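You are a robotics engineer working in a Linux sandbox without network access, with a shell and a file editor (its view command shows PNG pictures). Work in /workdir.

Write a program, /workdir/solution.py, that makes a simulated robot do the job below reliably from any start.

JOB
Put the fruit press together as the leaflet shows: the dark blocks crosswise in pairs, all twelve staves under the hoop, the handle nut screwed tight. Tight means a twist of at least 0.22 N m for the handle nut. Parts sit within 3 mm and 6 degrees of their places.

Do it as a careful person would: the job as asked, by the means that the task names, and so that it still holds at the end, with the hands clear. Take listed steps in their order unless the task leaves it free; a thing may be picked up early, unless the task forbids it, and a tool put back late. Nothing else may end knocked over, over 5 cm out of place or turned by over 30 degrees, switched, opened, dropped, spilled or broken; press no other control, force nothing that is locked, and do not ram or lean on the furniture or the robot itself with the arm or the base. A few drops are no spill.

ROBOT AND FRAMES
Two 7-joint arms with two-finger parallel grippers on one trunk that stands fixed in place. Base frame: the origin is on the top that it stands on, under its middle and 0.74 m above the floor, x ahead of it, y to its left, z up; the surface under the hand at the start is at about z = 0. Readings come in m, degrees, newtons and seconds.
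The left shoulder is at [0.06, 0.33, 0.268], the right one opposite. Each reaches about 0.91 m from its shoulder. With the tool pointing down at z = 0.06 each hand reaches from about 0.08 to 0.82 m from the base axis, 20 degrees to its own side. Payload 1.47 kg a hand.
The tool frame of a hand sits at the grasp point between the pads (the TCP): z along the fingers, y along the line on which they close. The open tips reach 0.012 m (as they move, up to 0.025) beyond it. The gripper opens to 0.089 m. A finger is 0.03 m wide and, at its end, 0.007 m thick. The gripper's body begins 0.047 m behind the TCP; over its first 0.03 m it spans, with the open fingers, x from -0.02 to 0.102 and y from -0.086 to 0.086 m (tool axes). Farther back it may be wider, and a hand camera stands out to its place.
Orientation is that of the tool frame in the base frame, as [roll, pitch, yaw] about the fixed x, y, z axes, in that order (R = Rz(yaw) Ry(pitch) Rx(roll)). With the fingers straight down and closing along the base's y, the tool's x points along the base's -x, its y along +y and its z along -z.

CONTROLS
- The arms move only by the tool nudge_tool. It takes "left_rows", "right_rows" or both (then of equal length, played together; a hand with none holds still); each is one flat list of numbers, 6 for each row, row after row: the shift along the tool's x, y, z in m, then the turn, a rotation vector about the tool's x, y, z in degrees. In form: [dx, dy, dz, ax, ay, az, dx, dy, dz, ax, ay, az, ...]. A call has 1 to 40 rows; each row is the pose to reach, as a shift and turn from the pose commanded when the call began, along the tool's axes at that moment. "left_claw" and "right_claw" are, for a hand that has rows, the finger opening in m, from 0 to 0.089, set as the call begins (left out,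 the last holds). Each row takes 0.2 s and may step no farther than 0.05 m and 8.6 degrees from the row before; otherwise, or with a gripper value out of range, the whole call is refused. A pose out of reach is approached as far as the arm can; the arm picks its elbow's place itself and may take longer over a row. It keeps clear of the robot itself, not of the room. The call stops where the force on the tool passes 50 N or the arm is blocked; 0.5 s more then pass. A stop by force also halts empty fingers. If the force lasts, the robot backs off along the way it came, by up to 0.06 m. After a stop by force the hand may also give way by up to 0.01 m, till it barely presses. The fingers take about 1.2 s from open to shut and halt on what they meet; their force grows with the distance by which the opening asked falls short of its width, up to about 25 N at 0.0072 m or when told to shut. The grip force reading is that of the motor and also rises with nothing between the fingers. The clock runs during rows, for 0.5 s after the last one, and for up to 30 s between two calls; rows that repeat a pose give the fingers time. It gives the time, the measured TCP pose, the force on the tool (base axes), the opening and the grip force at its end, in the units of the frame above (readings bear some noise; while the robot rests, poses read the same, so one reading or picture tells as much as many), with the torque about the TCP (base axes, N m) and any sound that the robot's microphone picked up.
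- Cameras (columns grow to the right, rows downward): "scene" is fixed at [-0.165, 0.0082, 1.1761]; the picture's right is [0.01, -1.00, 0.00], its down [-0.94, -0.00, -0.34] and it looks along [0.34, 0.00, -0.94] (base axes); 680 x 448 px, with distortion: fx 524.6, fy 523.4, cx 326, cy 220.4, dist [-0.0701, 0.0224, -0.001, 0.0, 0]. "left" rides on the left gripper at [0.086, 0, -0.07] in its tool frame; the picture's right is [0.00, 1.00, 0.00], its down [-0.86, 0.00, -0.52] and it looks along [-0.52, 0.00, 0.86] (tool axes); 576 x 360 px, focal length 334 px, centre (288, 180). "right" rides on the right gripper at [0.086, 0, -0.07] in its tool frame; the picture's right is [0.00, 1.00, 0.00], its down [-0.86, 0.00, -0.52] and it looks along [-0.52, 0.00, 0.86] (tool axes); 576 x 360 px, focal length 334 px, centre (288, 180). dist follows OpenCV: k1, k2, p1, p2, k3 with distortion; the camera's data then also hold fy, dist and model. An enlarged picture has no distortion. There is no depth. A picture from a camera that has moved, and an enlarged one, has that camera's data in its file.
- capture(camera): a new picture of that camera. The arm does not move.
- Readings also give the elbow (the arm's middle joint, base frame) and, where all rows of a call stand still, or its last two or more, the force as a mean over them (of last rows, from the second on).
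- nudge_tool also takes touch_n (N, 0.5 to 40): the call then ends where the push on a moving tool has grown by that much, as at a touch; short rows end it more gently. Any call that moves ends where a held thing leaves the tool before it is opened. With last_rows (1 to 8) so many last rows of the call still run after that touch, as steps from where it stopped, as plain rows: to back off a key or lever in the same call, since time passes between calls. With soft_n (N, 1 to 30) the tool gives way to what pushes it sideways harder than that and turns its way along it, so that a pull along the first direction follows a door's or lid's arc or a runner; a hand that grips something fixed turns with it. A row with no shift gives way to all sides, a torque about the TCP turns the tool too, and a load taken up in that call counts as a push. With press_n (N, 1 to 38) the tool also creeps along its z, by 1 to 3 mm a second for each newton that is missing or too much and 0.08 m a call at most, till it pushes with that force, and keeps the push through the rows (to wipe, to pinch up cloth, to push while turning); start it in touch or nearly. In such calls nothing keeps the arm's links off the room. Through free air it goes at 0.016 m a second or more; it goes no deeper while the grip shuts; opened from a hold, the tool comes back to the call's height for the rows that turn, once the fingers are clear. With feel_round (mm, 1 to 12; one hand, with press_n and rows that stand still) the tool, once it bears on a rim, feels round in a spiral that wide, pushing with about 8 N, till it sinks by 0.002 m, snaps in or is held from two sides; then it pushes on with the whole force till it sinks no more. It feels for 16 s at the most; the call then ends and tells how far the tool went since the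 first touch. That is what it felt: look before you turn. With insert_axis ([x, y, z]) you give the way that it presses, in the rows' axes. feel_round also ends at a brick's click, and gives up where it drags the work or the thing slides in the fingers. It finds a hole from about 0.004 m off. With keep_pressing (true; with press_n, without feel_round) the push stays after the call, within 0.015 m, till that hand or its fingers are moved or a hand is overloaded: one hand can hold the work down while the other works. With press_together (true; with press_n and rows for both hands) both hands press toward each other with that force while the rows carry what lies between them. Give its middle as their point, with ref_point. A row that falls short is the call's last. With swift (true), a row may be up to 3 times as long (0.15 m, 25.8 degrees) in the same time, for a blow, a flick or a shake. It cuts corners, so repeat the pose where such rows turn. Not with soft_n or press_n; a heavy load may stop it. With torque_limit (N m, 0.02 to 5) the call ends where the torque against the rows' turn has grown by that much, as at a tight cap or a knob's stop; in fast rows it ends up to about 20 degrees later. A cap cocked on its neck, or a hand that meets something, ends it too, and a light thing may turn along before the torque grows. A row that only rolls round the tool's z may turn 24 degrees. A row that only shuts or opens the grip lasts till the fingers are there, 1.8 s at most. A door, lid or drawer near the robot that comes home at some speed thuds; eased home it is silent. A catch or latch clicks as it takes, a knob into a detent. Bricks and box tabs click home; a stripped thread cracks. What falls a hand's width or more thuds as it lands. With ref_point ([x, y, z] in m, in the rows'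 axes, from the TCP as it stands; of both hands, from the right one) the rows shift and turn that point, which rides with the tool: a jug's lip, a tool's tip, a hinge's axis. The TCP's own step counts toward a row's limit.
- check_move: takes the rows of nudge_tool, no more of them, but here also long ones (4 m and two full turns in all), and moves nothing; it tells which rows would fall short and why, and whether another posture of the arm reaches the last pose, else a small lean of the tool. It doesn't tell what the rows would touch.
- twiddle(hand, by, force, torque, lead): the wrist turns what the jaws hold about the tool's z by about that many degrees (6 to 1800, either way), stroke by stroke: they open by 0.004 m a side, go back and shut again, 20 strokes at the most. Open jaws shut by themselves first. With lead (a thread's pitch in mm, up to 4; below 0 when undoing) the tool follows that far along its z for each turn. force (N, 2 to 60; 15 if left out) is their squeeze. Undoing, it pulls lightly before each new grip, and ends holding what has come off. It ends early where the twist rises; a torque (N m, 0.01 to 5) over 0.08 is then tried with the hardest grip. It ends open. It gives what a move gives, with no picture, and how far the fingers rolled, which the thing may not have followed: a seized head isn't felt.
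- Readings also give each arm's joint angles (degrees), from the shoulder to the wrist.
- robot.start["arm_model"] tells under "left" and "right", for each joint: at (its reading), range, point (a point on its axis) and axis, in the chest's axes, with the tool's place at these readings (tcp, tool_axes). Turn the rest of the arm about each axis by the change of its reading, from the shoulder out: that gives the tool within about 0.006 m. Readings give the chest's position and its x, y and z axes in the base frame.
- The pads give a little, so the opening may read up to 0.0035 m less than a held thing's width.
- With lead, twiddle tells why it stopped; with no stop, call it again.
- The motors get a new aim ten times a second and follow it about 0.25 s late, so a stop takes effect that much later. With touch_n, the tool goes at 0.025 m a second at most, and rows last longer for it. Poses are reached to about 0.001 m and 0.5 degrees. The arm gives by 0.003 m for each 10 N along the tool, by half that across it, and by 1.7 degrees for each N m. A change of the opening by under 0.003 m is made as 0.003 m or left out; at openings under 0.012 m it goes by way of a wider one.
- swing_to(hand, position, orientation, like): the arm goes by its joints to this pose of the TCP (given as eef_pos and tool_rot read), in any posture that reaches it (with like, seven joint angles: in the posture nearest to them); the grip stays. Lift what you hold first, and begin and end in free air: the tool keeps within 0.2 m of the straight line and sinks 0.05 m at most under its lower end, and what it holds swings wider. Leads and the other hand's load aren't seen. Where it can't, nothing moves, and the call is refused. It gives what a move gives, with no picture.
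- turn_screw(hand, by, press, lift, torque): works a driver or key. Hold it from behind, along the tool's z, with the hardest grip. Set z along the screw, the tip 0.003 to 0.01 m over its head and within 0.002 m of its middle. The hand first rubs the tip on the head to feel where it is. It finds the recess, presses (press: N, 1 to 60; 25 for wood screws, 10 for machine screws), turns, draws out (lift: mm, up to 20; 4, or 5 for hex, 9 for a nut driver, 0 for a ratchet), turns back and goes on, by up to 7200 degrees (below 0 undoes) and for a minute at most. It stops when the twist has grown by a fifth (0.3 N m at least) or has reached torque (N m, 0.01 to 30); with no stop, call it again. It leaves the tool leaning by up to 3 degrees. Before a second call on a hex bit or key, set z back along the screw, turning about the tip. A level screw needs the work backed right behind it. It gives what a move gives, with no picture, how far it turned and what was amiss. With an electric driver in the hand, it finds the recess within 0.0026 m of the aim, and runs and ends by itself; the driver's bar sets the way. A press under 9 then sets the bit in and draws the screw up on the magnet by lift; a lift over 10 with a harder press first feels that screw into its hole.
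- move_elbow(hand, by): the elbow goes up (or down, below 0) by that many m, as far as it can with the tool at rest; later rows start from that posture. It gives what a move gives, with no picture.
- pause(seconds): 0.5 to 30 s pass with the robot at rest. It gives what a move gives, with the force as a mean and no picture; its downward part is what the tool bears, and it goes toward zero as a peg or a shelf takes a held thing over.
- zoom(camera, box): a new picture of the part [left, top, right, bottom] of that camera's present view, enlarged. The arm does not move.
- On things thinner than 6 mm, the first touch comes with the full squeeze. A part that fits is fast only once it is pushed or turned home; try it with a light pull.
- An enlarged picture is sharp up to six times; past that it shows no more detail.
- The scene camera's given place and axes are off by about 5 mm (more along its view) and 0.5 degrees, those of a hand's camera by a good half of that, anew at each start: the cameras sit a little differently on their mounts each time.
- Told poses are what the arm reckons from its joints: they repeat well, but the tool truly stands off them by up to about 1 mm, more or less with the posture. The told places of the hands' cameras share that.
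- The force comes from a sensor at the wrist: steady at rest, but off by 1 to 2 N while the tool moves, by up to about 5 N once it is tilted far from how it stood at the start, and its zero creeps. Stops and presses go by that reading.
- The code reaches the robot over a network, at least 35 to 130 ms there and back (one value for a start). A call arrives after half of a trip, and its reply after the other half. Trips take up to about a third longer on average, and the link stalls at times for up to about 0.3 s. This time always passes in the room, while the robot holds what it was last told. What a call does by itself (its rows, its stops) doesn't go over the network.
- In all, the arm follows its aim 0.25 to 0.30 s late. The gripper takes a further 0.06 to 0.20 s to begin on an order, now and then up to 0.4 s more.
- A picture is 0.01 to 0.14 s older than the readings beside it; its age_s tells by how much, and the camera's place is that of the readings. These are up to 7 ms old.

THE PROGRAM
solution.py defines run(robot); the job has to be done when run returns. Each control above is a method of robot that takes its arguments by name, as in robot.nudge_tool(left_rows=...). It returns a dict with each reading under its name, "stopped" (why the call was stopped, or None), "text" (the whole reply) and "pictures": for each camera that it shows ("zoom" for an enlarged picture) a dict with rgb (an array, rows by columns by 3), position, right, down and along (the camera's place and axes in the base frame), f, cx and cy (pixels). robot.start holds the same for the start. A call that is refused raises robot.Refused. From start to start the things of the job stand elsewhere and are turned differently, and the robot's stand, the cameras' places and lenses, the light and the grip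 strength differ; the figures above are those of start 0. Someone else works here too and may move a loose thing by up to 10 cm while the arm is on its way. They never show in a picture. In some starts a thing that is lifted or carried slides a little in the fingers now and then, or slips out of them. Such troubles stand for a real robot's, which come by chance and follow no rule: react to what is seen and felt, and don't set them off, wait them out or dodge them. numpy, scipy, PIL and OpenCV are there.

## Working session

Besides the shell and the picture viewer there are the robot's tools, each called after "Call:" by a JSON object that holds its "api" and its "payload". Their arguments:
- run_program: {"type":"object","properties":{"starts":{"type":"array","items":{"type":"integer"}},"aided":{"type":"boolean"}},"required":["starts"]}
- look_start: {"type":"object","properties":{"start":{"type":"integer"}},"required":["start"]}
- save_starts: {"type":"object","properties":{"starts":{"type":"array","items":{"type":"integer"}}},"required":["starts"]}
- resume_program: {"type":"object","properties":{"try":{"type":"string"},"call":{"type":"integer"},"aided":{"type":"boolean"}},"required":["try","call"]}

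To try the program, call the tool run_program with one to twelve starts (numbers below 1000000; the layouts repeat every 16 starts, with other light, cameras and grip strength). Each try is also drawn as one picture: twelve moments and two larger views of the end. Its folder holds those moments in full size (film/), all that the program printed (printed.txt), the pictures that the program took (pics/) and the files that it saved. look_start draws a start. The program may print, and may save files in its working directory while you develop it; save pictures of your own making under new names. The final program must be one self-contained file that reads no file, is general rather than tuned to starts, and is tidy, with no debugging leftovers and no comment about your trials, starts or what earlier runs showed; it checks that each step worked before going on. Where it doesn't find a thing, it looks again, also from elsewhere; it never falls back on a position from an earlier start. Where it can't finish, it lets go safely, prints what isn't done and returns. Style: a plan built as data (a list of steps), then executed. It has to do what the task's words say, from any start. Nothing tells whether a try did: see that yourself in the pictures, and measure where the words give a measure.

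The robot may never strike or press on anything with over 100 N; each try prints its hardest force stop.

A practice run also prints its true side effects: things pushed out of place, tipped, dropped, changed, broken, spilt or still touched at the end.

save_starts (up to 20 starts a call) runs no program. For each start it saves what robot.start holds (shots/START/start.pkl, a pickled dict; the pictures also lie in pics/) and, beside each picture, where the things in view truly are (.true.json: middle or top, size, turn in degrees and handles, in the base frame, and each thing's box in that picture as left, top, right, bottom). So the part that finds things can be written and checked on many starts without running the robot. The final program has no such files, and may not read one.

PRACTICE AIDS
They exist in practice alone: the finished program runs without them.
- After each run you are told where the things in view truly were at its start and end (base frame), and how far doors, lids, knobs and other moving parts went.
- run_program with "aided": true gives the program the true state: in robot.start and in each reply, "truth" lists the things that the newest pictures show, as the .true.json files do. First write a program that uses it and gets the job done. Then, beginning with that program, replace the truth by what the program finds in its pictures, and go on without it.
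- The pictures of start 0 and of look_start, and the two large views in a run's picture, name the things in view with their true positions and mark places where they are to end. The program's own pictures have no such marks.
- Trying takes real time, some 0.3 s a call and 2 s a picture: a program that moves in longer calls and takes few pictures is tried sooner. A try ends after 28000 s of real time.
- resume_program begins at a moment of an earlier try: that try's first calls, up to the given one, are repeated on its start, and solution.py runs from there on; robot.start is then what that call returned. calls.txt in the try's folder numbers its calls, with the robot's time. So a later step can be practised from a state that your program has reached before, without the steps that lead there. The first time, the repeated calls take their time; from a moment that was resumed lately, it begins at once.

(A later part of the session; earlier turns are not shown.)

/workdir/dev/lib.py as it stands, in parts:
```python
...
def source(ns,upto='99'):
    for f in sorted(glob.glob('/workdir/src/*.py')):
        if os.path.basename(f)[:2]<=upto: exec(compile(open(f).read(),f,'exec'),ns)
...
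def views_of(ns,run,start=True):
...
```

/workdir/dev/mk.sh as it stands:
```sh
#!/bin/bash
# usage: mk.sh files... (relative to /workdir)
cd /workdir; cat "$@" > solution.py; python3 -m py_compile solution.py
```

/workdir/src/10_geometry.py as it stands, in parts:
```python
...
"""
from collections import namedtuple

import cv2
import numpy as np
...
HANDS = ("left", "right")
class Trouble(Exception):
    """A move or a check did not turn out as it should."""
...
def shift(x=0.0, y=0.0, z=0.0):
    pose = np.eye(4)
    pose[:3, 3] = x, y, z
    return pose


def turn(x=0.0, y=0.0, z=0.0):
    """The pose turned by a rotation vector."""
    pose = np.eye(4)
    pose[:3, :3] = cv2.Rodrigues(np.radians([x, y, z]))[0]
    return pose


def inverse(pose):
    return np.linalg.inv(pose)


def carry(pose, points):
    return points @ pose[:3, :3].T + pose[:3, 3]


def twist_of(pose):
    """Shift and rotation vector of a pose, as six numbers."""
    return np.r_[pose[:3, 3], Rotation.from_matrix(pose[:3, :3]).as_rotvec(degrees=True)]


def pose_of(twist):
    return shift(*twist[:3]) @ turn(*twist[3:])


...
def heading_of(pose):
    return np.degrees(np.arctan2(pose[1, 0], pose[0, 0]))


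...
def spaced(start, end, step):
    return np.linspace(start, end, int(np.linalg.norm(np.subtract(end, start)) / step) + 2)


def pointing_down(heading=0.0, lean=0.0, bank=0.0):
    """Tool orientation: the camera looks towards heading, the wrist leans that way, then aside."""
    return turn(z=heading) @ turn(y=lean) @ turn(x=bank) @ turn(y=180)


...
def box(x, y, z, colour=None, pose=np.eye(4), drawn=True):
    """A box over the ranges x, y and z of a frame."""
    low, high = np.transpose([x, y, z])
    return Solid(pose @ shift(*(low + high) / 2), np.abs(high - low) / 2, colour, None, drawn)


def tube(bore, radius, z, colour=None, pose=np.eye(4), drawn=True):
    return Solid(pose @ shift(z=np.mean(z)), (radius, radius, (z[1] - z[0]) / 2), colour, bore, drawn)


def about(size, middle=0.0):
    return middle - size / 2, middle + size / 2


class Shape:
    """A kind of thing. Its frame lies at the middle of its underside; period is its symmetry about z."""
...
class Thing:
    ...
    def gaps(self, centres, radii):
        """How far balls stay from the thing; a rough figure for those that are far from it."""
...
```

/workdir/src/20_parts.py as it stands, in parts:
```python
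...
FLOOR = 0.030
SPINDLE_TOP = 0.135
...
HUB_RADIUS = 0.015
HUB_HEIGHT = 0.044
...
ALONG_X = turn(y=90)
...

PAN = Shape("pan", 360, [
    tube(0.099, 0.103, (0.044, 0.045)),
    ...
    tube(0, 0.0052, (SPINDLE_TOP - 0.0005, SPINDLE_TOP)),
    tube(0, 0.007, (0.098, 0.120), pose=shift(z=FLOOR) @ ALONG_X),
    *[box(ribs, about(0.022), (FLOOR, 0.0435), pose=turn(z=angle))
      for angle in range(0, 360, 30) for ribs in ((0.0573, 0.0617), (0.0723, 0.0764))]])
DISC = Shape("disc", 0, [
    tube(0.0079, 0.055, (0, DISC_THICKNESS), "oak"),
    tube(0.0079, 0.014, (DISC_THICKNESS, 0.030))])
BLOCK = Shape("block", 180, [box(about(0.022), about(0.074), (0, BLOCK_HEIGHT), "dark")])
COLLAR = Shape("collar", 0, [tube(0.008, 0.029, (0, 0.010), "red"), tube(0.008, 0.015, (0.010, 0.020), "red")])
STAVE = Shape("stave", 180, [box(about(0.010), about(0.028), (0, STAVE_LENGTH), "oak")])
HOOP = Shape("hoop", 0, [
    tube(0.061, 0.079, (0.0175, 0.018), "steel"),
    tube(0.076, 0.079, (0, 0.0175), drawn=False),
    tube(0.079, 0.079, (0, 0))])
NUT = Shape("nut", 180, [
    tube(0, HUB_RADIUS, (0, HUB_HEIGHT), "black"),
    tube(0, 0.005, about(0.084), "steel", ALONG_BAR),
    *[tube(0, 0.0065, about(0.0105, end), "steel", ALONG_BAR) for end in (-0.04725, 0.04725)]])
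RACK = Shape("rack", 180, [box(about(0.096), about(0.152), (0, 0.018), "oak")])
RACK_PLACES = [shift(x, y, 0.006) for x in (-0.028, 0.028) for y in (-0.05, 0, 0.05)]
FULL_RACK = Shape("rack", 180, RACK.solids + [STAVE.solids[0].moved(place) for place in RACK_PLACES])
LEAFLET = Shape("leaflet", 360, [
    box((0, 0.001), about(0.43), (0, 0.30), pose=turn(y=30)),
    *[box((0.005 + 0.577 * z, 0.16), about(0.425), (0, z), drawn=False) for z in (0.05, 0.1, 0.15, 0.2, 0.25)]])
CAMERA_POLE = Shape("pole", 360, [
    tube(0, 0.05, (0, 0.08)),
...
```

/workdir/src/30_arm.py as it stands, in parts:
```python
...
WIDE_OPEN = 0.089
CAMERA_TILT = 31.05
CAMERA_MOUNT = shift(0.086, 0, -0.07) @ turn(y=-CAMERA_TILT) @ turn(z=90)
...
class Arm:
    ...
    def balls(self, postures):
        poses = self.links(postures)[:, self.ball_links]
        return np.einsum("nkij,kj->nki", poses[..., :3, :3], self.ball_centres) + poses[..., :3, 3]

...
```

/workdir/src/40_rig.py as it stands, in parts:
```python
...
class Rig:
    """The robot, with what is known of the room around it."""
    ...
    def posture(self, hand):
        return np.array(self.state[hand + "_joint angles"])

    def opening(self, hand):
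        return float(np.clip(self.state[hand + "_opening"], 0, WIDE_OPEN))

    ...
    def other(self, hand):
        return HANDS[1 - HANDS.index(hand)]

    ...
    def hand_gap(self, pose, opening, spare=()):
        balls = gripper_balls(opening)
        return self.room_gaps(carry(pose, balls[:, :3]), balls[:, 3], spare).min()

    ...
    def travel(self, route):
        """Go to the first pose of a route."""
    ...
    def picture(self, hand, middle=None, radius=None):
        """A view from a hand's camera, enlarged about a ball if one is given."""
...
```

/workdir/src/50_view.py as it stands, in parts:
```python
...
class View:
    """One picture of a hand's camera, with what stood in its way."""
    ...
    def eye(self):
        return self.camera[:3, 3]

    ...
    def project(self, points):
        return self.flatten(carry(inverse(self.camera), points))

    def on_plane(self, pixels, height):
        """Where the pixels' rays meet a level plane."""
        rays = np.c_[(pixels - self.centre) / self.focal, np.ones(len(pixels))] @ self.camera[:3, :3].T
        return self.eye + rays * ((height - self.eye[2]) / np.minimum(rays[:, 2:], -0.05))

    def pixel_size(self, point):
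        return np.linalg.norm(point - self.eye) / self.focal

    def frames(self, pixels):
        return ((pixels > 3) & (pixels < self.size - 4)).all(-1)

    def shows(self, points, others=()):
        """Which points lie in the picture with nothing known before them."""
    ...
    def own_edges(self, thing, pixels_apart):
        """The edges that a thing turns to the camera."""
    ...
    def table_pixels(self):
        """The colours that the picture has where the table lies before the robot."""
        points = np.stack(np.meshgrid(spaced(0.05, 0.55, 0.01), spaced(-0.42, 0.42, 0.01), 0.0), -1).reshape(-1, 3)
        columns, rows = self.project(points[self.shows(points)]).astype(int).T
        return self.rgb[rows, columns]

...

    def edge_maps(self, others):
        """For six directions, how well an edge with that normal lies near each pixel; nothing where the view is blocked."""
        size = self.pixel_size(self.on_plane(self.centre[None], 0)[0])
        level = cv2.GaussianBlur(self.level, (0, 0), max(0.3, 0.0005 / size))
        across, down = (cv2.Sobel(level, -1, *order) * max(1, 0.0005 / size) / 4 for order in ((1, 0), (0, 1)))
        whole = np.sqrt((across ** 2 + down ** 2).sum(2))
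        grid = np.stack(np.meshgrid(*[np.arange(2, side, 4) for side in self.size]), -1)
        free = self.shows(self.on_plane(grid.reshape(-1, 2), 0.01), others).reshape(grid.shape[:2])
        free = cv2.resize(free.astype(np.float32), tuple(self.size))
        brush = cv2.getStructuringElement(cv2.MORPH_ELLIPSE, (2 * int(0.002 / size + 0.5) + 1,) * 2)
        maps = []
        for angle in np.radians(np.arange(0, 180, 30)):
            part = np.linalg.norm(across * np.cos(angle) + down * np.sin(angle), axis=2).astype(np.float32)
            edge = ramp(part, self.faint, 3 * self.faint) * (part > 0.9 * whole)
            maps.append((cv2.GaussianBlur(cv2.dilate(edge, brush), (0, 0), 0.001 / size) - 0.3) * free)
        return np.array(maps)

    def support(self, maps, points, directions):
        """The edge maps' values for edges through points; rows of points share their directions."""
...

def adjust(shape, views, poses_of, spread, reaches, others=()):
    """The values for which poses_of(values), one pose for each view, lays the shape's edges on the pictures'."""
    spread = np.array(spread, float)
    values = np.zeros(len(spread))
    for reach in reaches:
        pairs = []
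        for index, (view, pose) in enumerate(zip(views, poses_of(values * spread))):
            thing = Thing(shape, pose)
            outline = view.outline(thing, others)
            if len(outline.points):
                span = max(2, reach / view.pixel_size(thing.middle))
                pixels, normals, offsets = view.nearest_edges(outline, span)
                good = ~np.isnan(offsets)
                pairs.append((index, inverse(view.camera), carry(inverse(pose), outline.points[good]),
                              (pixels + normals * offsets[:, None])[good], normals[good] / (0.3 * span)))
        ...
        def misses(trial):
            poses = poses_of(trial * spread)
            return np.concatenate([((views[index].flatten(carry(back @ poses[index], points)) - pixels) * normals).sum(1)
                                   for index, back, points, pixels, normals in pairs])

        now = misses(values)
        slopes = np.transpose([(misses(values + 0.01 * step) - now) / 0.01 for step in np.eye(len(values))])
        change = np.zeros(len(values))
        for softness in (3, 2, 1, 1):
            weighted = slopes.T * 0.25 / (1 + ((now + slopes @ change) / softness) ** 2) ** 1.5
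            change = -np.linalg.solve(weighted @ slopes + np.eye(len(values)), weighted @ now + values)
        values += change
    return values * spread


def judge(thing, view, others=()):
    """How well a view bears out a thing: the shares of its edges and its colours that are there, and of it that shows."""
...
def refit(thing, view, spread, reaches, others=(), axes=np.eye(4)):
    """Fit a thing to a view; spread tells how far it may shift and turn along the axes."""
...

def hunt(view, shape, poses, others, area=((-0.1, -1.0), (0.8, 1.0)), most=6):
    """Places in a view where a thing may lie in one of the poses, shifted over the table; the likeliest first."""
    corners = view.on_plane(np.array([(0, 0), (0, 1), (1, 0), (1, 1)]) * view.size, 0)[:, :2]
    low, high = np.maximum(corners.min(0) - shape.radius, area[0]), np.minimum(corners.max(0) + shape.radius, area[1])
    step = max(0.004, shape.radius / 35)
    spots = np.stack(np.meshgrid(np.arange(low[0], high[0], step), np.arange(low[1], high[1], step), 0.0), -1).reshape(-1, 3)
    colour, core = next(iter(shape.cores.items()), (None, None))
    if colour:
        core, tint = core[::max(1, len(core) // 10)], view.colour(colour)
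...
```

View /workdir/tmp/a.png

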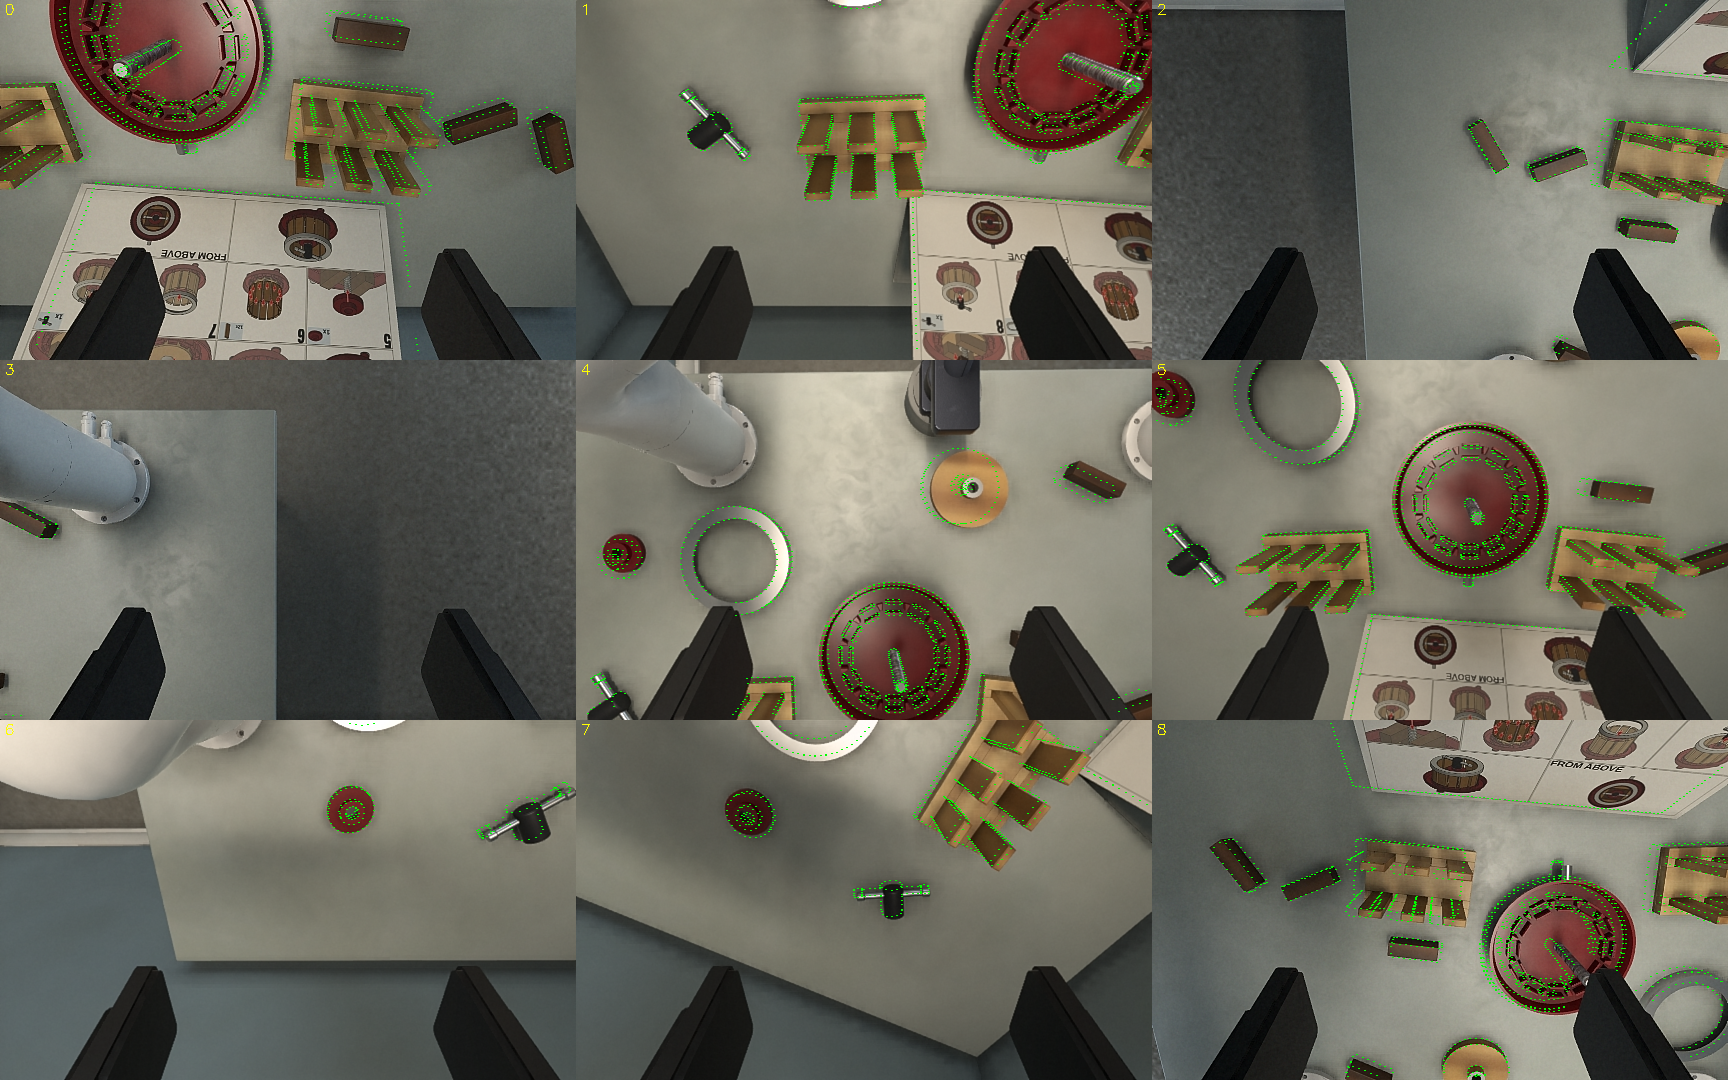

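```bash
cd /workdir && python3 - <<'E'
s=open('src/50_view.py').read()
s=s.replace('''def adjust(shape, views, poses_of, spread, reaches, others=()):
    """The values for which poses_of(values), one pose for each view, lays the shape's edges on the pictures'."""''','''def adjust(shape, views, poses_of, spread, reaches, others=(), seen=None):
    """The values for which poses_of(values), one pose for each view, lays the shape's edges on the pictures'.

    Edges are first sought about the poses in seen, where these are given.
    """''')
s=s.replace("enumerate(zip(views, poses_of(values * spread))):","enumerate(zip(views, seen or poses_of(values * spread))):")
s=s.replace("for softness in (3, 2, 1, 1):","for softness in (100, 3, 2, 1, 1):")
s=s.replace("        values += change\n","        values, seen = values + change, None\n")
s=s.replace('''    def edge_maps(self, others):
        """For six directions, how well an edge with that normal lies near each pixel; nothing where the view is blocked."""
        size = self.pixel_size(self.on_plane(self.centre[None], 0)[0])
''','''    def unblocked(self, others):
        """The mask of the pixels that look on the table past all that is known."""
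        grid = np.stack(np.meshgrid(*[np.arange(2, side, 4) for side in self.size]), -1)
        points = self.on_plane(grid.reshape(-1, 2), 0.01)
        return cv2.resize(self.shows(points, others).reshape(grid.shape[:2]).astype(np.float32), tuple(self.size))

    @cached_property
    def edge_maps(self):
        """For six directions, how well an edge with that normal lies near each pixel."""
        size = self.pixel_size(self.on_plane(self.centre[None], 0)[0])
''')
s=s.replace('''        grid = np.stack(np.meshgrid(*[np.arange(2, side, 4) for side in self.size]), -1)
        free = self.shows(self.on_plane(grid.reshape(-1, 2), 0.01), others).reshape(grid.shape[:2])
        free = cv2.resize(free.astype(np.float32), tuple(self.size))
        brush''','        brush')
s=s.replace("maps.append((cv2.GaussianBlur(cv2.dilate(edge, brush), (0, 0), 0.001 / size) - 0.3) * free)","maps.append(cv2.GaussianBlur(cv2.dilate(edge, brush), (0, 0), 0.001 / size) - 0.3)")
a=s.index("def hunt(");s=s[:a]+'''def hunt(view, shape, poses, others, area, most=6):
    """Places in a view where a thing may lie in one of the poses, shifted over an area; the likeliest first."""
    corners = view.on_plane(np.array([(0, 0), (0, 1), (1, 0), (1, 1)]) * view.size, 0)[:, :2]
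    low, high = np.maximum(corners.min(0) - shape.radius, area[0]), np.minimum(corners.max(0) + shape.radius, area[1])
    step = max(0.004, shape.radius / 35)
    spots = np.stack(np.meshgrid(np.arange(low[0], high[0], step), np.arange(low[1], high[1], step), 0.0), -1).reshape(-1, 3)
    if not len(spots):
        return []
    free = view.unblocked(others)
    maps, found = view.edge_maps * free, []
    colour, core = next(iter(shape.cores.items()), (None, None))
    if colour:
        core, tint = core[::max(1, len(core) // 10)], view.colour(colour) * free
        size = view.pixel_size(view.on_plane(view.centre[None], 0)[0])
        close = cv2.distanceTransform((tint < 0.5).astype(np.uint8), cv2.DIST_L2, 3) < (0.004 + np.ptp(core, axis=0).max() / 2) / size
        middles = view.project(spots + carry(poses[0], shape.middle))
        spots, middles = spots[view.frames(middles)], middles[view.frames(middles)].astype(int)
        spots = spots[close[middles[:, 1], middles[:, 0]]]
    for pose in poses:
        places, tints = spots, np.ones(len(spots))
        if colour:
            columns, rows = np.clip(view.project(spots[:, None] + carry(pose, core)), 0, view.size - 1).astype(int).T
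            tints = tint[rows, columns].mean(0)
            places, tints = spots[tints > 0.45], tints[tints > 0.45]
        cells = np.floor(places[:, :2] / (0.08 + shape.radius)) @ (1, 1000)
        for cell in np.unique(cells):
            inside = places[cells == cell]
            middle = inside.mean(0)
            points, directions = view.own_edges(Thing(shape, shift(*middle) @ pose), max(5, 0.1 * shape.radius / view.pixel_size(middle)))
            if len(points):
                scores = view.support(maps, points - middle + inside[:, None], directions).mean(1) + 0.2 * (tints[cells == cell] - 1)
                found += [(scores[index], shift(*inside[index]) @ pose) for index in np.argsort(-scores)[:4] if scores[index] > 0.05]
    chosen = []
    for _, pose in sorted(found, key=lambda pair: -pair[0]):
        if all(np.linalg.norm(carry(pose, shape.middle) - carry(other, shape.middle)) > 0.6 * shape.radius for other in chosen):
            chosen.append(pose)
            if len(chosen) == most:
                break
    return chosen


def table_edge(views, axis, places, along, others):
    """The first of the places on an axis where a long straight edge crosses the table's plane, or None."""
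    points = np.zeros((len(places), len(along), 3))
    points[..., axis], points[..., 1 - axis] = places[:, None], along
    directions = np.tile(np.eye(3)[1 - axis], (len(along), 1))
    edges = []
    for view in views:
        shown = view.shows(points.reshape(-1, 3), others).reshape(points.shape[:2])
        there = (view.support(view.edge_maps, points, directions) > 0.15) & shown
        long_enough = (there.sum(1) * (along[1] - along[0]) > 0.2) & (there.sum(1) > 0.85 * shown.sum(1))
        edges += list(np.flatnonzero(long_enough)[:1])
    return places[min(edges)] if edges else None


'''
open('src/50_view.py','w').write(s)
s=open('src/10_geometry.py').read()
s=s.replace("from collections import namedtuple\n","from collections import namedtuple\nfrom functools import cached_property\n")
open('src/10_geometry.py','w').write(s)
s=open('src/20_parts.py').read()
s=s.replace('''PAN = Shape("pan", 360, [''','''SPOUT = Shape("spout", 360, [tube(0, 0.007, (0.098, 0.120), pose=shift(z=0.022) @ ALONG_X)])
PAN = Shape("pan", 30, [''').replace('''    tube(0, 0.007, (0.098, 0.120), pose=shift(z=FLOOR) @ ALONG_X),
''','')
s=s.replace('CAMERA_POLE =','''UNSEEN = Shape("unseen", 360, [box((0.44, 0.75), about(1.2), (0, 0.14)), box((0.5, 0.75), about(1.2), (0, 0.22)),
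                               box((0.56, 0.75), about(1.2), (0, 0.29))])
CAMERA_POLE =''')
open('src/20_parts.py','w').write(s)
E
cat > src/60_room.py <<'E'
# ---------------------------------------------------------------- knowing the table

STOCK = ((FULL_RACK, 2), (DISC, 1), (HOOP, 1), (COLLAR, 1), (BLOCK, 4), (NUT, 1))
NUT_LYING = shift(z=HUB_RADIUS) @ ALONG_X @ shift(z=-HUB_HEIGHT / 2)
FIRST_LOOKS = (("left", 0.42, 0.42), ("right", 0.42, -0.05), ("right", 0.2, -0.12), ("right", 0.36, -0.5),
               ("left", 0.15, 0.15), ("left", 0.4, 0.15))
FURTHER_LOOKS = [("left" if y > 0 else "right", x, y) for y in (0.55, -0.4, 0.25, -0.15, -0.7, 0.02, 0.8) for x in (0.25, 0.55, 0.05)]
ON_TABLE = (0.01, 0.01, 0.0002, 0.1, 0.1, 10)
FROM_AFAR = (0.006, 0.004, 0.002, 0.002)
FROM_NEAR = (0.005, 0.003, 0.0015, 0.001, 0.0006)


def viewpoint(target, distance, heading, elevation):
    """The tool pose from which the camera looks at a point, so many degrees below the horizon."""
    tool = pointing_down(heading, elevation - 90 + CAMERA_TILT)
    return shift(*(target - carry(tool @ CAMERA_MOUNT, np.array([0, 0, distance])))) @ tool


def resting_poses(shape):
    """The poses, about the origin, in which a thing is laid out on the table."""
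    if shape is NUT:
        return [turn(z=angle) @ NUT_LYING for angle in range(0, 360, 12)]
    return [turn(z=angle) for angle in range(0, shape.period or 1, 6 if shape.radius > 0.08 else 12)]


def merit(match):
    return match.edges * match.colour * min(1, 0.4 + match.share)


def believable(match, share=0.45):
    return match.edges > 0.6 and match.colour > 0.6 and match.share > share


def cheapest(routes):
    return min(filter(None, routes), key=lambda route: route.cost, default=None)


class Room:
    """Finds the things on the table and keeps track of them."""

    def __init__(self, rig):
        self.rig, self.things = rig, rig.things
        self.pan = None
        self.seated = {}
        self.at_work = None

    def area(self):
        return np.array([(-0.08, self.rig.side_wall - (0.45 if self.pan is None else 0)), (self.rig.far_wall, 1.0)])

    def loose(self, shape):
        return [thing for thing in self.things if thing.shape is shape and thing not in self.seated]

    def move_pan(self, pose):
        self.pan.pose = pose
        for thing, seat in self.seated.items():
            thing.pose = pose @ seat

    def park(self, hand):
        """Take a hand up and to its own side, out of the other's way."""
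        rig, arm = self.rig, self.rig.arms[hand]
        side, middle = -arm.mirror, self.pan.pose[:3, 3]
        routes = []
        for x in (0.2, 0.32, 0.44):
            for y in (0.38, 0.48, 0.58):
                for heading in (0, -90 * side, 180):
                    pose = shift(x, middle[1] + side * y, 0.36) @ pointing_down(heading)
                    route = rig.route(hand, [pose]) if rig.hand_gap(pose, WIDE_OPEN) > 0.04 else None
                    if route:
                        nearest = np.linalg.norm(arm.balls(route.posture[None])[0, arm.ball_links > 2, :2] - middle[:2], axis=1).min()
                        routes.append(route._replace(cost=route.cost + 6 * max(0, 0.42 - nearest)))
        rig.travel(cheapest(routes))

    def call_on(self, hand):
        """Give a hand the middle of the table."""
        if self.at_work != hand:
            self.park(self.rig.other(hand))
            self.at_work = hand

    def look(self, hand, target, distance, headings=range(0, 360, 45), elevations=(90, 75, 60), radius=None):
        """A picture of a point from the handiest of several sides."""
        rig, target = self.rig, np.array(target)
        routes = []
        for heading in headings:
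            for elevation in elevations:
                pose = viewpoint(target, distance, heading, elevation)
                route = rig.route(hand, [pose]) if rig.hand_gap(pose, rig.opening(hand)) > 0.02 else None
                routes.append(route and route._replace(cost=route.cost + 0.01 * abs(elevation - elevations[0])))
        rig.travel(cheapest(routes))
        return rig.picture(hand, radius and target, radius)

    def sightings(self, shape, views, poses=None, area=None, ignoring=None):
        """Believable places of a shape in the views where nothing else is known to be; the best first."""
        others = [thing for thing in self.things if thing is not ignoring]
        area = self.area() if area is None else area
        matches = [refit(Thing(shape, pose), view, ON_TABLE, FROM_AFAR, others)
                   for view in views for pose in hunt(view, shape, poses or resting_poses(shape), others, area)]
        bases = np.array([arm.shoulder[:2] for arm in self.rig.arms.values()])
        found = []
        for match in sorted(filter(believable, matches), key=merit, reverse=True):
            thing = Thing(shape, match.pose)
            skin = carry(match.pose, shape.skin)
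            if (all(np.mean(other.gaps(skin, 0) < -0.002) < 0.1 for other in others)
                    and all(np.linalg.norm(thing.middle - other.middle) > 0.6 * shape.radius for other in found)
                    and np.linalg.norm(skin[:, None, :2] - bases, axis=2).min() > 0.05):
                found.append(thing)
        return found

    def find_walls(self, views):
        rig, known = self.rig, [thing for thing in self.things if thing.shape is not UNSEEN]
        side = table_edge(views, 1, np.arange(rig.side_wall + 0.02, -1.1, -0.003), spaced(0.1, 0.72, 0.005), known)
        far = table_edge(views, 0, np.arange(0.7, 1.1, 0.003), spaced(-0.9, 0.9, 0.005), known)
        rig.side_wall = rig.side_wall if side is None else side + 0.005
        rig.far_wall = rig.far_wall if far is None else far - 0.005
        return side is not None

    def find_leaflet(self, views):
        poses = [turn(z=angle) for angle in range(-15, 16, 3)]
        known = [thing for thing in self.things if thing.shape is not UNSEEN]
        area = ((0.42, self.pan.pose[1, 3] - 0.4), (0.72, self.pan.pose[1, 3] + 0.4))
        places = [pose for view in views for pose in hunt(view, LEAFLET, poses, known, area, 1)]

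        def worth(pose):
            return sum((match.edges - 0.3) * match.share for match in (judge(Thing(LEAFLET, pose), view, known) for view in views))

        def poses_of(start):
            return lambda values: [start @ shift(*values[:2]) @ turn(z=values[2])] * len(views)

        places = [poses_of(pose)(adjust(LEAFLET, views, poses_of(pose), (0.02, 0.02, 5), (0.02, 0.01, 0.005, 0.003), known))[0] for pose in places]
        best = max(places, key=worth, default=None)
        if best is not None and worth(best) > 0.15:
            self.things[:] = known + [Thing(LEAFLET, best)]

    def calibrate(self, hand):
        """Learn how the camera sits on its hand from views of the pan from all round."""
        rig, views, seen = self.rig, [], []
        self.call_on(hand)
        target = carry(self.pan.pose, np.array([0, 0, 0.05]))
        first = heading_of(rig.pose(hand) @ turn(y=180))
        for quarter, distance in enumerate((0.28, 0.28, 0.28, 0.28, 0.38)):
            headings = first + 90 * quarter + np.array([0, -20, 20])
            try:
                view = self.look(hand, target, distance, headings, (85, 75) if quarter == 4 else (62, 75))
            except Trouble:
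                continue
            near = self.pan.pose[:2, 3] + [[-0.025], [0.025]]
            for thing in self.sightings(PAN, [view], None, near, self.pan)[:1]:
                steps = np.round((heading_of(self.pan.pose) - heading_of(thing.pose)) / 30)
                thing.pose = thing.pose @ turn(z=30 * steps)
                views.append(view)
                seen.append(refit(thing, view, (0.005, 0.005, 0.005, 0.5, 0.5, 2), (0.004, 0.002, 0.001)).pose)
        if len(views) < 3:
            raise Trouble(f"the {hand} camera did not see the pan from enough sides")

        def pan_pose(values):
            return self.pan.pose @ shift(*values[6:8]) @ turn(z=values[8])

        def poses_of(values):
            return [view.camera @ inverse(pose_of(values[:6])) @ inverse(view.camera) @ pan_pose(values) for view in views]

        values = adjust(PAN, views, poses_of, (0.004,) * 3 + (0.6,) * 3 + (0.02, 0.02, 3), (0.002, 0.002, 0.001, 0.001), seen=seen)
        rig.camera_error[hand] = rig.camera_error[hand] @ pose_of(values[:6])
        self.move_pan(pan_pose(values))
        note("calib", hand, len(views), values, [round(judge(self.pan, view).edges, 2) for view in views])
        return views

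    def find_spout(self, views):
        """Turn the pan's frame so that its x runs along the spout."""
        poses = [self.pan.pose @ turn(z=angle) for angle in range(0, 360, 30)]
        worth = [sum((match.edges - 0.3) * match.share for match in (judge(Thing(SPOUT, pose), view, self.things) for view in views)) for pose in poses]
        note("spout", np.round(worth, 1))
        self.move_pan(poses[np.argmax(worth)])

    def count_stock(self, views):
        """Add what the views show of the parts that are still missing, and tell whether all are there."""
        for shape, count in STOCK:
            for view in views:
                missing = count - len(self.loose(RACK if shape is FULL_RACK else shape))
                for thing in self.sightings(shape, [view])[:missing] if missing else ():
                    if shape is FULL_RACK:
                        self.things += [Thing(RACK, thing.pose)] + [Thing(STAVE, thing.pose @ place) for place in RACK_PLACES]
                    else:
                        self.things.append(thing)
        return all(len(self.loose(RACK if shape is FULL_RACK else shape)) == count for shape, count in STOCK)

    def take_stock(self):
        """Find the walls, the pan and all parts, and calibrate both cameras."""
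        rig, further = self.rig, iter(FURTHER_LOOKS)
        rig.ground = SPINDLE_TOP
        self.things.append(Thing(UNSEEN, np.eye(4)))
        views = [View(rig, hand, rig.robot.start["pictures"][hand]) for hand in HANDS]

        def overlook(hand, x, y):
            try:
                if self.pan:
                    self.call_on(hand)
                views.append(self.look(hand, (x, y, 0), 0.5, (0, 180, -45, -90, 45, 90) if abs(y) > 0.45 else (0, 180)))
            except Trouble as trouble:
                note(trouble)

        def look_further(what):
            look = next(further, None)
            if look is None:
                raise Trouble(f"could not find {what}")
            overlook(*look)

        for look in FIRST_LOOKS:
            overlook(*look)
        for hand in HANDS:
            rig.table_colour[hand] = np.median(np.vstack([view.table_pixels() for view in views if view.hand == hand]), axis=0)
        pans = self.sightings(PAN, views[2:])
        while not pans:
            look_further("the pan")
            pans = self.sightings(PAN, views[-1:])
        self.pan = pans[0]
        self.things.append(self.pan)
        self.find_walls(views)
        self.find_leaflet(views)
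        close = self.calibrate("right") + self.calibrate("left")
        self.find_spout(close)
        self.find_walls(views)
        rig.ground = 0.0
        complete = self.count_stock(views[:1:-1] + views[:2])
        while not complete:
            look_further("all parts")
            complete = self.count_stock(views[-1:])
        note("walls", rig.side_wall, rig.far_wall, [(t.shape.name, t.pose[:2, 3].round(3).tolist(), round(heading_of(t.pose))) for t in self.things if t.shape is not STAVE])


E
cat > dev/note.py <<'E'
def note(*a):
    print(f"[{getattr(globals().get('REC'),'n','')}]",*a)
E
cat > dev/p_stock.py <<'E'
def run(robot):
    rig=Rig(robot);room=Room(rig);room.take_stock()
E
cat > dev/t_wall.py <<'E'
import sys;sys.path.insert(0,'/workdir/dev')
from lib import *
source(globals());note=print
for run in sorted(glob.glob('runs/00[89]_*'))[int(sys.argv[1])::2]:
    t=time.time()
    rig,vs=views_of(globals(),run);rig.side_wall=-.46
    for h in HANDS: rig.table_colour[h]=np.median(np.vstack([v.table_pixels() for v in vs if v.hand==h]),0)
    room=Room(rig);rig.things.append(Thing(UNSEEN,np.eye(4)))
    room.pan=room.sightings(PAN,vs[2:])[0];rig.things.append(room.pan);t1=time.time()
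    room.find_walls(vs);t2=time.time();room.find_leaflet(vs);t3=time.time();ok=room.count_stock(vs[:1:-1]+vs[:2])
    print(run[-2:],round(rig.side_wall,3),round(rig.far_wall,3),ok,np.round([t1-t,t2-t1,t3-t2,time.time()-t3]),' '.join(f"{t.shape.name[:3]}({t.pose[0,3]:.2f},{t.pose[1,3]:.2f}"+(f",{heading_of(t.pose):.0f})" if t.shape in(PAN,LEAFLET) else ")") for t in rig.things[1:] if t.shape not in(STAVE,RACK)),flush=True)
E
export OMP_NUM_THREADS=1 OPENBLAS_NUM_THREADS=1; (python3 dev/t_wall.py 0 > tmp/o0 2>&1 & python3 dev/t_wall.py 1 > tmp/o1 2>&1; wait); cat tmp/o0 tmp/o1 | sort
```

```text
16 -0.702 0.72 True [4. 0. 4. 5.] pan(0.36,-0.06,26) lea(0.56,0.01,-5) dis(0.13,0.04) hoo(0.23,-0.30) col(0.22,-0.46) blo(0.35,0.14) blo(0.11,0.22) blo(0.35,0.11) blo(0.45,0.28) nut(0.47,-0.49)
17 -0.705 0.791 True [4. 0. 4. 5.] pan(0.36,-0.07,26) lea(0.59,-0.10,0) dis(0.25,0.12) hoo(0.27,-0.30) col(0.23,-0.46) blo(0.32,0.22) blo(0.37,0.13) blo(0.09,0.20) blo(0.40,0.40) nut(0.46,-0.46)
18 -0.561 0.72 True [4. 0. 4. 5.] pan(0.36,0.08,-0) lea(0.57,0.16,-0) dis(0.31,0.34) hoo(0.47,-0.31) col(0.25,-0.28) blo(0.12,0.23) blo(0.16,0.47) blo(0.38,0.46) blo(0.49,0.50) nut(0.11,-0.03)
19 -0.609 0.72 True [5. 0. 4. 4.] pan(0.24,0.08,6) lea(0.57,-0.03,1) dis(0.55,0.44) hoo(0.15,-0.15) col(0.27,-0.32) blo(0.33,0.29) blo(0.23,0.25) blo(0.36,0.40) blo(0.47,0.04) nut(0.49,-0.40)
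20 -0.462 0.72 True [5. 0. 4. 5.] pan(0.31,0.17,26) lea(0.52,0.19,-0) dis(0.27,0.39) hoo(0.27,-0.03) col(0.08,-0.10) blo(0.13,0.20) blo(0.26,0.53) blo(0.04,0.45) blo(0.55,0.53) nut(0.33,-0.33)
21 -0.663 0.72 True [4. 0. 4. 5.] pan(0.35,-0.02,-0) lea(0.60,-0.03,0) dis(0.29,0.16) hoo(0.29,-0.24) col(0.14,-0.07) blo(0.31,0.31) blo(0.35,0.44) blo(0.40,0.23) blo(0.43,0.32) nut(0.44,-0.39)
22 -0.81 0.797 True [4. 0. 4. 6.] pan(0.21,-0.06,20) lea(0.57,-0.14,-1) dis(0.60,0.20) hoo(0.23,-0.33) col(0.13,-0.57) blo(0.34,0.16) blo(0.17,0.13) blo(0.37,0.15) blo(0.44,0.15) nut(0.53,-0.51)
23 -0.513 0.72 True [5. 1. 4. 3.] pan(0.29,0.15,-1) lea(0.57,0.11,0) dis(0.54,0.45) hoo(0.32,-0.08) col(0.16,-0.14) blo(0.33,0.31) blo(0.20,0.47) blo(0.37,0.39) blo(0.17,0.34) nut(0.46,-0.22)
24 -0.549 0.72 True [4. 1. 4. 4.] pan(0.36,0.08,0) lea(0.60,0.07,0) dis(0.34,0.30) hoo(0.29,-0.13) col(0.41,-0.29) blo(0.10,0.23) blo(0.25,0.45) blo(0.60,0.40) blo(0.46,0.44) nut(0.15,-0.17)
25 -0.51 0.72 True [4. 1. 4. 4.] pan(0.36,0.13,0) lea(0.57,0.12,-0) dis(0.33,0.33) hoo(0.33,-0.10) col(0.12,-0.00) blo(0.21,0.47) blo(0.38,0.45) blo(0.58,0.42) blo(0.44,0.54) nut(0.39,-0.28)
26 -0.909 0.72 True [3. 0. 4. 7.] pan(0.36,-0.27,0) lea(0.58,-0.24,2) dis(0.24,-0.05) hoo(0.16,-0.50) col(0.32,-0.62) blo(0.14,0.06) blo(0.52,0.11) blo(0.40,0.16) blo(0.39,-0.02) nut(0.41,-0.71)
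27 -0.708 0.788 True [4. 1. 5. 5.] pan(0.36,-0.07,0) lea(0.56,-0.09,1) dis(0.30,0.14) hoo(0.24,-0.30) col(0.23,-0.49) blo(0.37,0.33) blo(0.07,0.17) blo(0.44,0.27) blo(0.58,0.21) nut(0.41,-0.47)
28 -0.555 0.72 True [5. 0. 4. 5.] pan(0.31,0.09,-0) lea(0.54,0.07,0) dis(0.25,0.37) hoo(0.22,-0.12) col(0.01,-0.18) blo(0.12,0.22) blo(0.40,0.45) blo(0.49,0.43) blo(0.28,0.55) nut(0.27,-0.32)
29 -0.606 0.72 True [5. 0. 5. 5.] pan(0.31,0.03,0) lea(0.52,-0.02,-2) dis(0.24,0.22) hoo(0.25,-0.24) col(0.17,-0.43) blo(0.34,0.46) blo(0.29,0.37) blo(0.05,0.14) blo(0.50,0.39) nut(0.46,-0.37)
30 -0.609 0.72 True [4. 0. 5. 5.] pan(0.36,0.03,-0) lea(0.57,0.05,-1) dis(0.14,0.18) hoo(0.20,-0.17) col(0.41,-0.34) blo(0.36,0.47) blo(0.32,0.37) blo(0.36,0.49) blo(0.56,0.39) nut(0.55,-0.37)
31 -0.615 0.72 True [4. 0. 4. 5.] pan(0.36,0.03,0) lea(0.72,0.12,0) dis(0.36,0.28) hoo(0.33,-0.18) col(0.26,-0.35) blo(0.19,0.13) blo(0.22,0.42) blo(0.22,0.29) blo(0.48,0.44) nut(0.46,-0.38)
```

```bash
cd /workdir && python3 - <<'E'
s=open('src/60_room.py').read()
a=s.index("    def find_leaflet(");b=s.index("    def calibrate(")
s=s[:a]+'''    def find_leaflet(self, views):
        """Put the leaflet's stand in the place of the room that was kept free for it."""
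        known = [thing for thing in self.things if thing.shape is not UNSEEN]
        spots = np.stack(np.meshgrid(spaced(0.42, 0.72, 0.005), self.pan.pose[1, 3] + spaced(-0.4, 0.4, 0.005), 0.0), -1).reshape(-1, 3)
        points, directions = LEAFLET.solids[0].edges(np.zeros(3), 0.025)
        points, directions = points[::2], directions[::2]
        angles = range(-12, 13, 2)
        scores = np.zeros((len(angles), len(spots)))
        for view in views:
            maps = view.edge_maps * view.unblocked(known)
            for row, angle in zip(scores, angles):
                row += view.support(maps, carry(turn(z=angle), points) + spots[:, None], carry(turn(z=angle), directions)).mean(1)
        angle, spot = np.unravel_index(scores.argmax(), scores.shape)
        note("leaflet", scores.max())
        if scores.max() > 0.3:
            self.things[:] = known + [Thing(LEAFLET, shift(*spots[spot]) @ turn(z=angles[angle]))]

    def turn_pan(self, shape, views, angles):
        """Turn the pan's frame by that one of the angles at which the views bear out a shape best."""
        poses = [self.pan.pose @ turn(z=angle) for angle in angles]
        others = [thing for thing in self.things if thing.shape not in (shape, UNSEEN)]
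        worth = [sum((match.edges - 0.3) * match.share for match in (judge(Thing(shape, pose), view, others) for view in views))
                 for pose in poses]
        note("turn", np.round(worth, 1))
        self.move_pan(poses[np.argmax(worth)])

'''+s[b:]
a=s.index("            for thing in self.sightings(PAN, [view], None, near");b=s.index("    def count_stock(")
s=s[:a]+'''            for thing in self.sightings(PAN, [view], None, near, self.pan)[:1]:
                pose = refit(thing, view, (0.005, 0.005, 0.005, 0.5, 0.5, 2), (0.004, 0.002, 0.001)).pose
                views.append(view)
                seen.append(pose @ turn(z=30 * round((heading_of(self.pan.pose) - heading_of(pose)) / 30)))
        if len(views) < 3:
            raise Trouble(f"the {hand} camera did not see the pan from enough sides")

        def pan_pose(values):
            return self.pan.pose @ shift(*values[6:8]) @ turn(z=values[8])

        def poses_of(values):
            return [view.camera @ inverse(pose_of(values[:6])) @ inverse(view.camera) @ pan_pose(values) for view in views]

        def improve(seen):
            values = adjust(PAN, views, poses_of, (0.004,) * 3 + (0.6,) * 3 + (0.02, 0.02, 3), (0.002, 0.0015, 0.001), seen=seen)
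            rig.camera_error[hand] = rig.camera_error[hand] @ pose_of(values[:6])
            self.move_pan(pan_pose(values))

        improve(seen)
        self.turn_pan(PAN, views, range(-14, 15, 2))
        improve(None)
        note("calib", hand, len(views), twist_of(rig.camera_error[hand]), self.pan.pose[:2, 3], heading_of(self.pan.pose), [round(judge(self.pan, view).edges, 2) for view in views])
        return views

'''+s[b:]
a=s.index("            for view in views:\n                missing");b=s.index("        return all(len(self.loose(RACK")
s=s[:a]+'''            missing = count - len(self.loose(RACK if shape is FULL_RACK else shape))
            for thing in self.sightings(shape, views)[:missing] if missing else ():
                if shape is FULL_RACK:
                    self.things += [Thing(RACK, thing.pose)] + [Thing(STAVE, thing.pose @ place) for place in RACK_PLACES]
                else:
                    self.things.append(thing)
'''+s[b:]
s=s.replace('''        self.find_leaflet(views)
        close = self.calibrate("right") + self.calibrate("left")
        self.find_spout(close)
        self.find_walls(views)
''','''        close = self.calibrate("right") + self.calibrate("left")
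        self.turn_pan(SPOUT, close, range(0, 360, 30))
        self.find_leaflet(views)
        self.find_walls(views)
''')
s=s.replace("complete = self.count_stock(views[:1:-1] + views[:2])","complete = self.count_stock(views)")
s=s.replace("if thing is not ignoring]","if thing is not ignoring and thing.shape is not UNSEEN]")
s=s.replace("spaced(0.1, 0.72, 0.005), known)","spaced(0.1, 0.72, 0.005), 0.2, known)").replace("spaced(-0.9, 0.9, 0.005), known)","spaced(-0.9, 0.9, 0.005), 0.12, known)")
s=s.replace("        return side is not None\n","")
open('src/60_room.py','w').write(s)
s=open('src/50_view.py').read()
s=s.replace("def table_edge(views, axis, places, along, others):","def table_edge(views, axis, places, along, length, others):").replace("(along[1] - along[0]) > 0.2)","(along[1] - along[0]) > length)").replace("where a long straight edge crosses","where a straight edge of some length crosses")
open('src/50_view.py','w').write(s)
E
(python3 dev/t_wall.py 0 > tmp/o0 2>&1 & python3 dev/t_wall.py 1 > tmp/o1 2>&1; wait); cat tmp/o0 tmp/o1 | paste - - | sed 's/dis.*col([^)]*)//' | sort -k3; dev/mk.sh src/[1-6]* dev/note.py dev/p_stock.py dev/rec.py
```

```text
leaflet 0.6093126377090812	16 -0.702 0.72 True [ 6.  1.  8. 26.] pan(0.36,-0.06,0) lea(0.56,0.01,-4)  blo(0.35,0.14) blo(0.47,0.38) blo(0.12,0.22) blo(0.45,0.28) nut(0.46,-0.49)
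leaflet 0.8051964831538498	17 -0.705 0.791 True [ 5.  1.  8. 29.] pan(0.36,-0.07,0) lea(0.59,-0.11,0)  blo(0.32,0.22) blo(0.37,0.13) blo(0.09,0.20) blo(0.40,0.40) nut(0.46,-0.46)
leaflet 0.6133234724402428	18 -0.561 0.72 True [ 5.  1.  7. 25.] pan(0.36,0.08,-0) lea(0.57,0.17,0)  blo(0.12,0.23) blo(0.17,0.46) blo(0.38,0.45) blo(0.49,0.50) nut(0.12,-0.03)
leaflet 0.7733465861529112	19 -0.609 0.72 True [ 4.  1.  6. 23.] pan(0.24,0.08,6) lea(0.57,-0.03,0)  blo(0.23,0.26) blo(0.33,0.29) blo(0.47,0.04) blo(0.36,0.40) nut(0.49,-0.40)
leaflet 0.5201851166784763	20 -0.462 0.72 True [ 6.  1.  7. 24.] pan(0.31,0.17,0) lea(0.52,0.20,0)  blo(0.26,0.54) blo(0.13,0.20) blo(0.55,0.53) blo(0.04,0.46) nut(0.33,-0.33)
leaflet 0.6543775238096714	21 -0.663 0.72 True [ 6.  1.  7. 24.] pan(0.37,-0.02,-0) lea(0.59,-0.04,0)  blo(0.31,0.31) blo(0.40,0.22) blo(0.35,0.43) blo(0.44,0.31) nut(0.44,-0.39)
leaflet 0.6576183079741895	22 -0.81 0.797 True [ 4.  1.  6. 27.] pan(0.21,-0.06,20) lea(0.57,-0.15,0)  blo(0.34,0.16) blo(0.44,0.15) blo(0.39,0.26) blo(0.17,0.13) nut(0.53,-0.51)
leaflet 0.6087219677865505	23 -0.513 0.72 True [ 5.  1.  6. 21.] pan(0.29,0.15,-1) lea(0.57,0.11,0)  blo(0.17,0.34) blo(0.33,0.31) blo(0.37,0.39) blo(0.20,0.47) nut(0.46,-0.22)
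leaflet 0.653849545866251	24 -0.549 0.72 True [ 5.  1.  6. 26.] pan(0.36,0.08,0) lea(0.59,0.07,0)  blo(0.60,0.40) blo(0.10,0.23) blo(0.25,0.45) blo(0.46,0.44) nut(0.15,-0.17)
leaflet 0.5537830116227269	25 -0.51 0.72 True [ 5.  1.  7. 25.] pan(0.36,0.13,0) lea(0.57,0.12,0)  blo(0.38,0.45) blo(0.44,0.54) blo(0.22,0.47) blo(0.58,0.42) nut(0.39,-0.29)
leaflet 0.6900469437241554	26 -0.909 0.893 True [ 5.  1.  7. 31.] pan(0.36,-0.27,0) lea(0.58,-0.24,2)  blo(0.14,0.06) blo(0.52,0.11) blo(0.39,-0.01) blo(0.41,0.16) nut(0.41,-0.71)
leaflet 0.587757708504796	27 -0.708 0.788 True [ 5.  1.  8. 29.] pan(0.36,-0.07,-0) lea(0.56,-0.09,0)  blo(0.57,0.21) blo(0.37,0.33) blo(0.07,0.17) blo(0.44,0.27) nut(0.41,-0.47)
leaflet 0.8751056976616383	28 -0.555 0.72 True [ 6.  1.  7. 23.] pan(0.31,0.09,-0) lea(0.54,0.06,0)  blo(0.49,0.43) blo(0.39,0.44) blo(0.28,0.55) blo(0.12,0.22) nut(0.27,-0.32)
leaflet 0.7483377791941166	29 -0.606 0.72 True [ 6.  1.  7. 26.] pan(0.31,0.03,0) lea(0.52,-0.03,0)  blo(0.51,0.39) blo(0.35,0.47) blo(0.29,0.37) blo(0.05,0.14) nut(0.47,-0.38)
leaflet 0.721461440436542	30 -0.609 0.72 True [ 5.  1.  8. 25.] pan(0.36,0.03,-0) lea(0.57,0.04,0)  blo(0.35,0.46) blo(0.32,0.37) blo(0.56,0.39) blo(0.45,0.39) nut(0.55,-0.37)
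leaflet 0.505525428801775	31 -0.615 0.72 True [ 5.  1.  7. 26.] pan(0.36,0.03,0) lea(0.58,0.08,0)  blo(0.19,0.13) blo(0.22,0.42) blo(0.22,0.29) blo(0.48,0.44) nut(0.46,-0.38)
```

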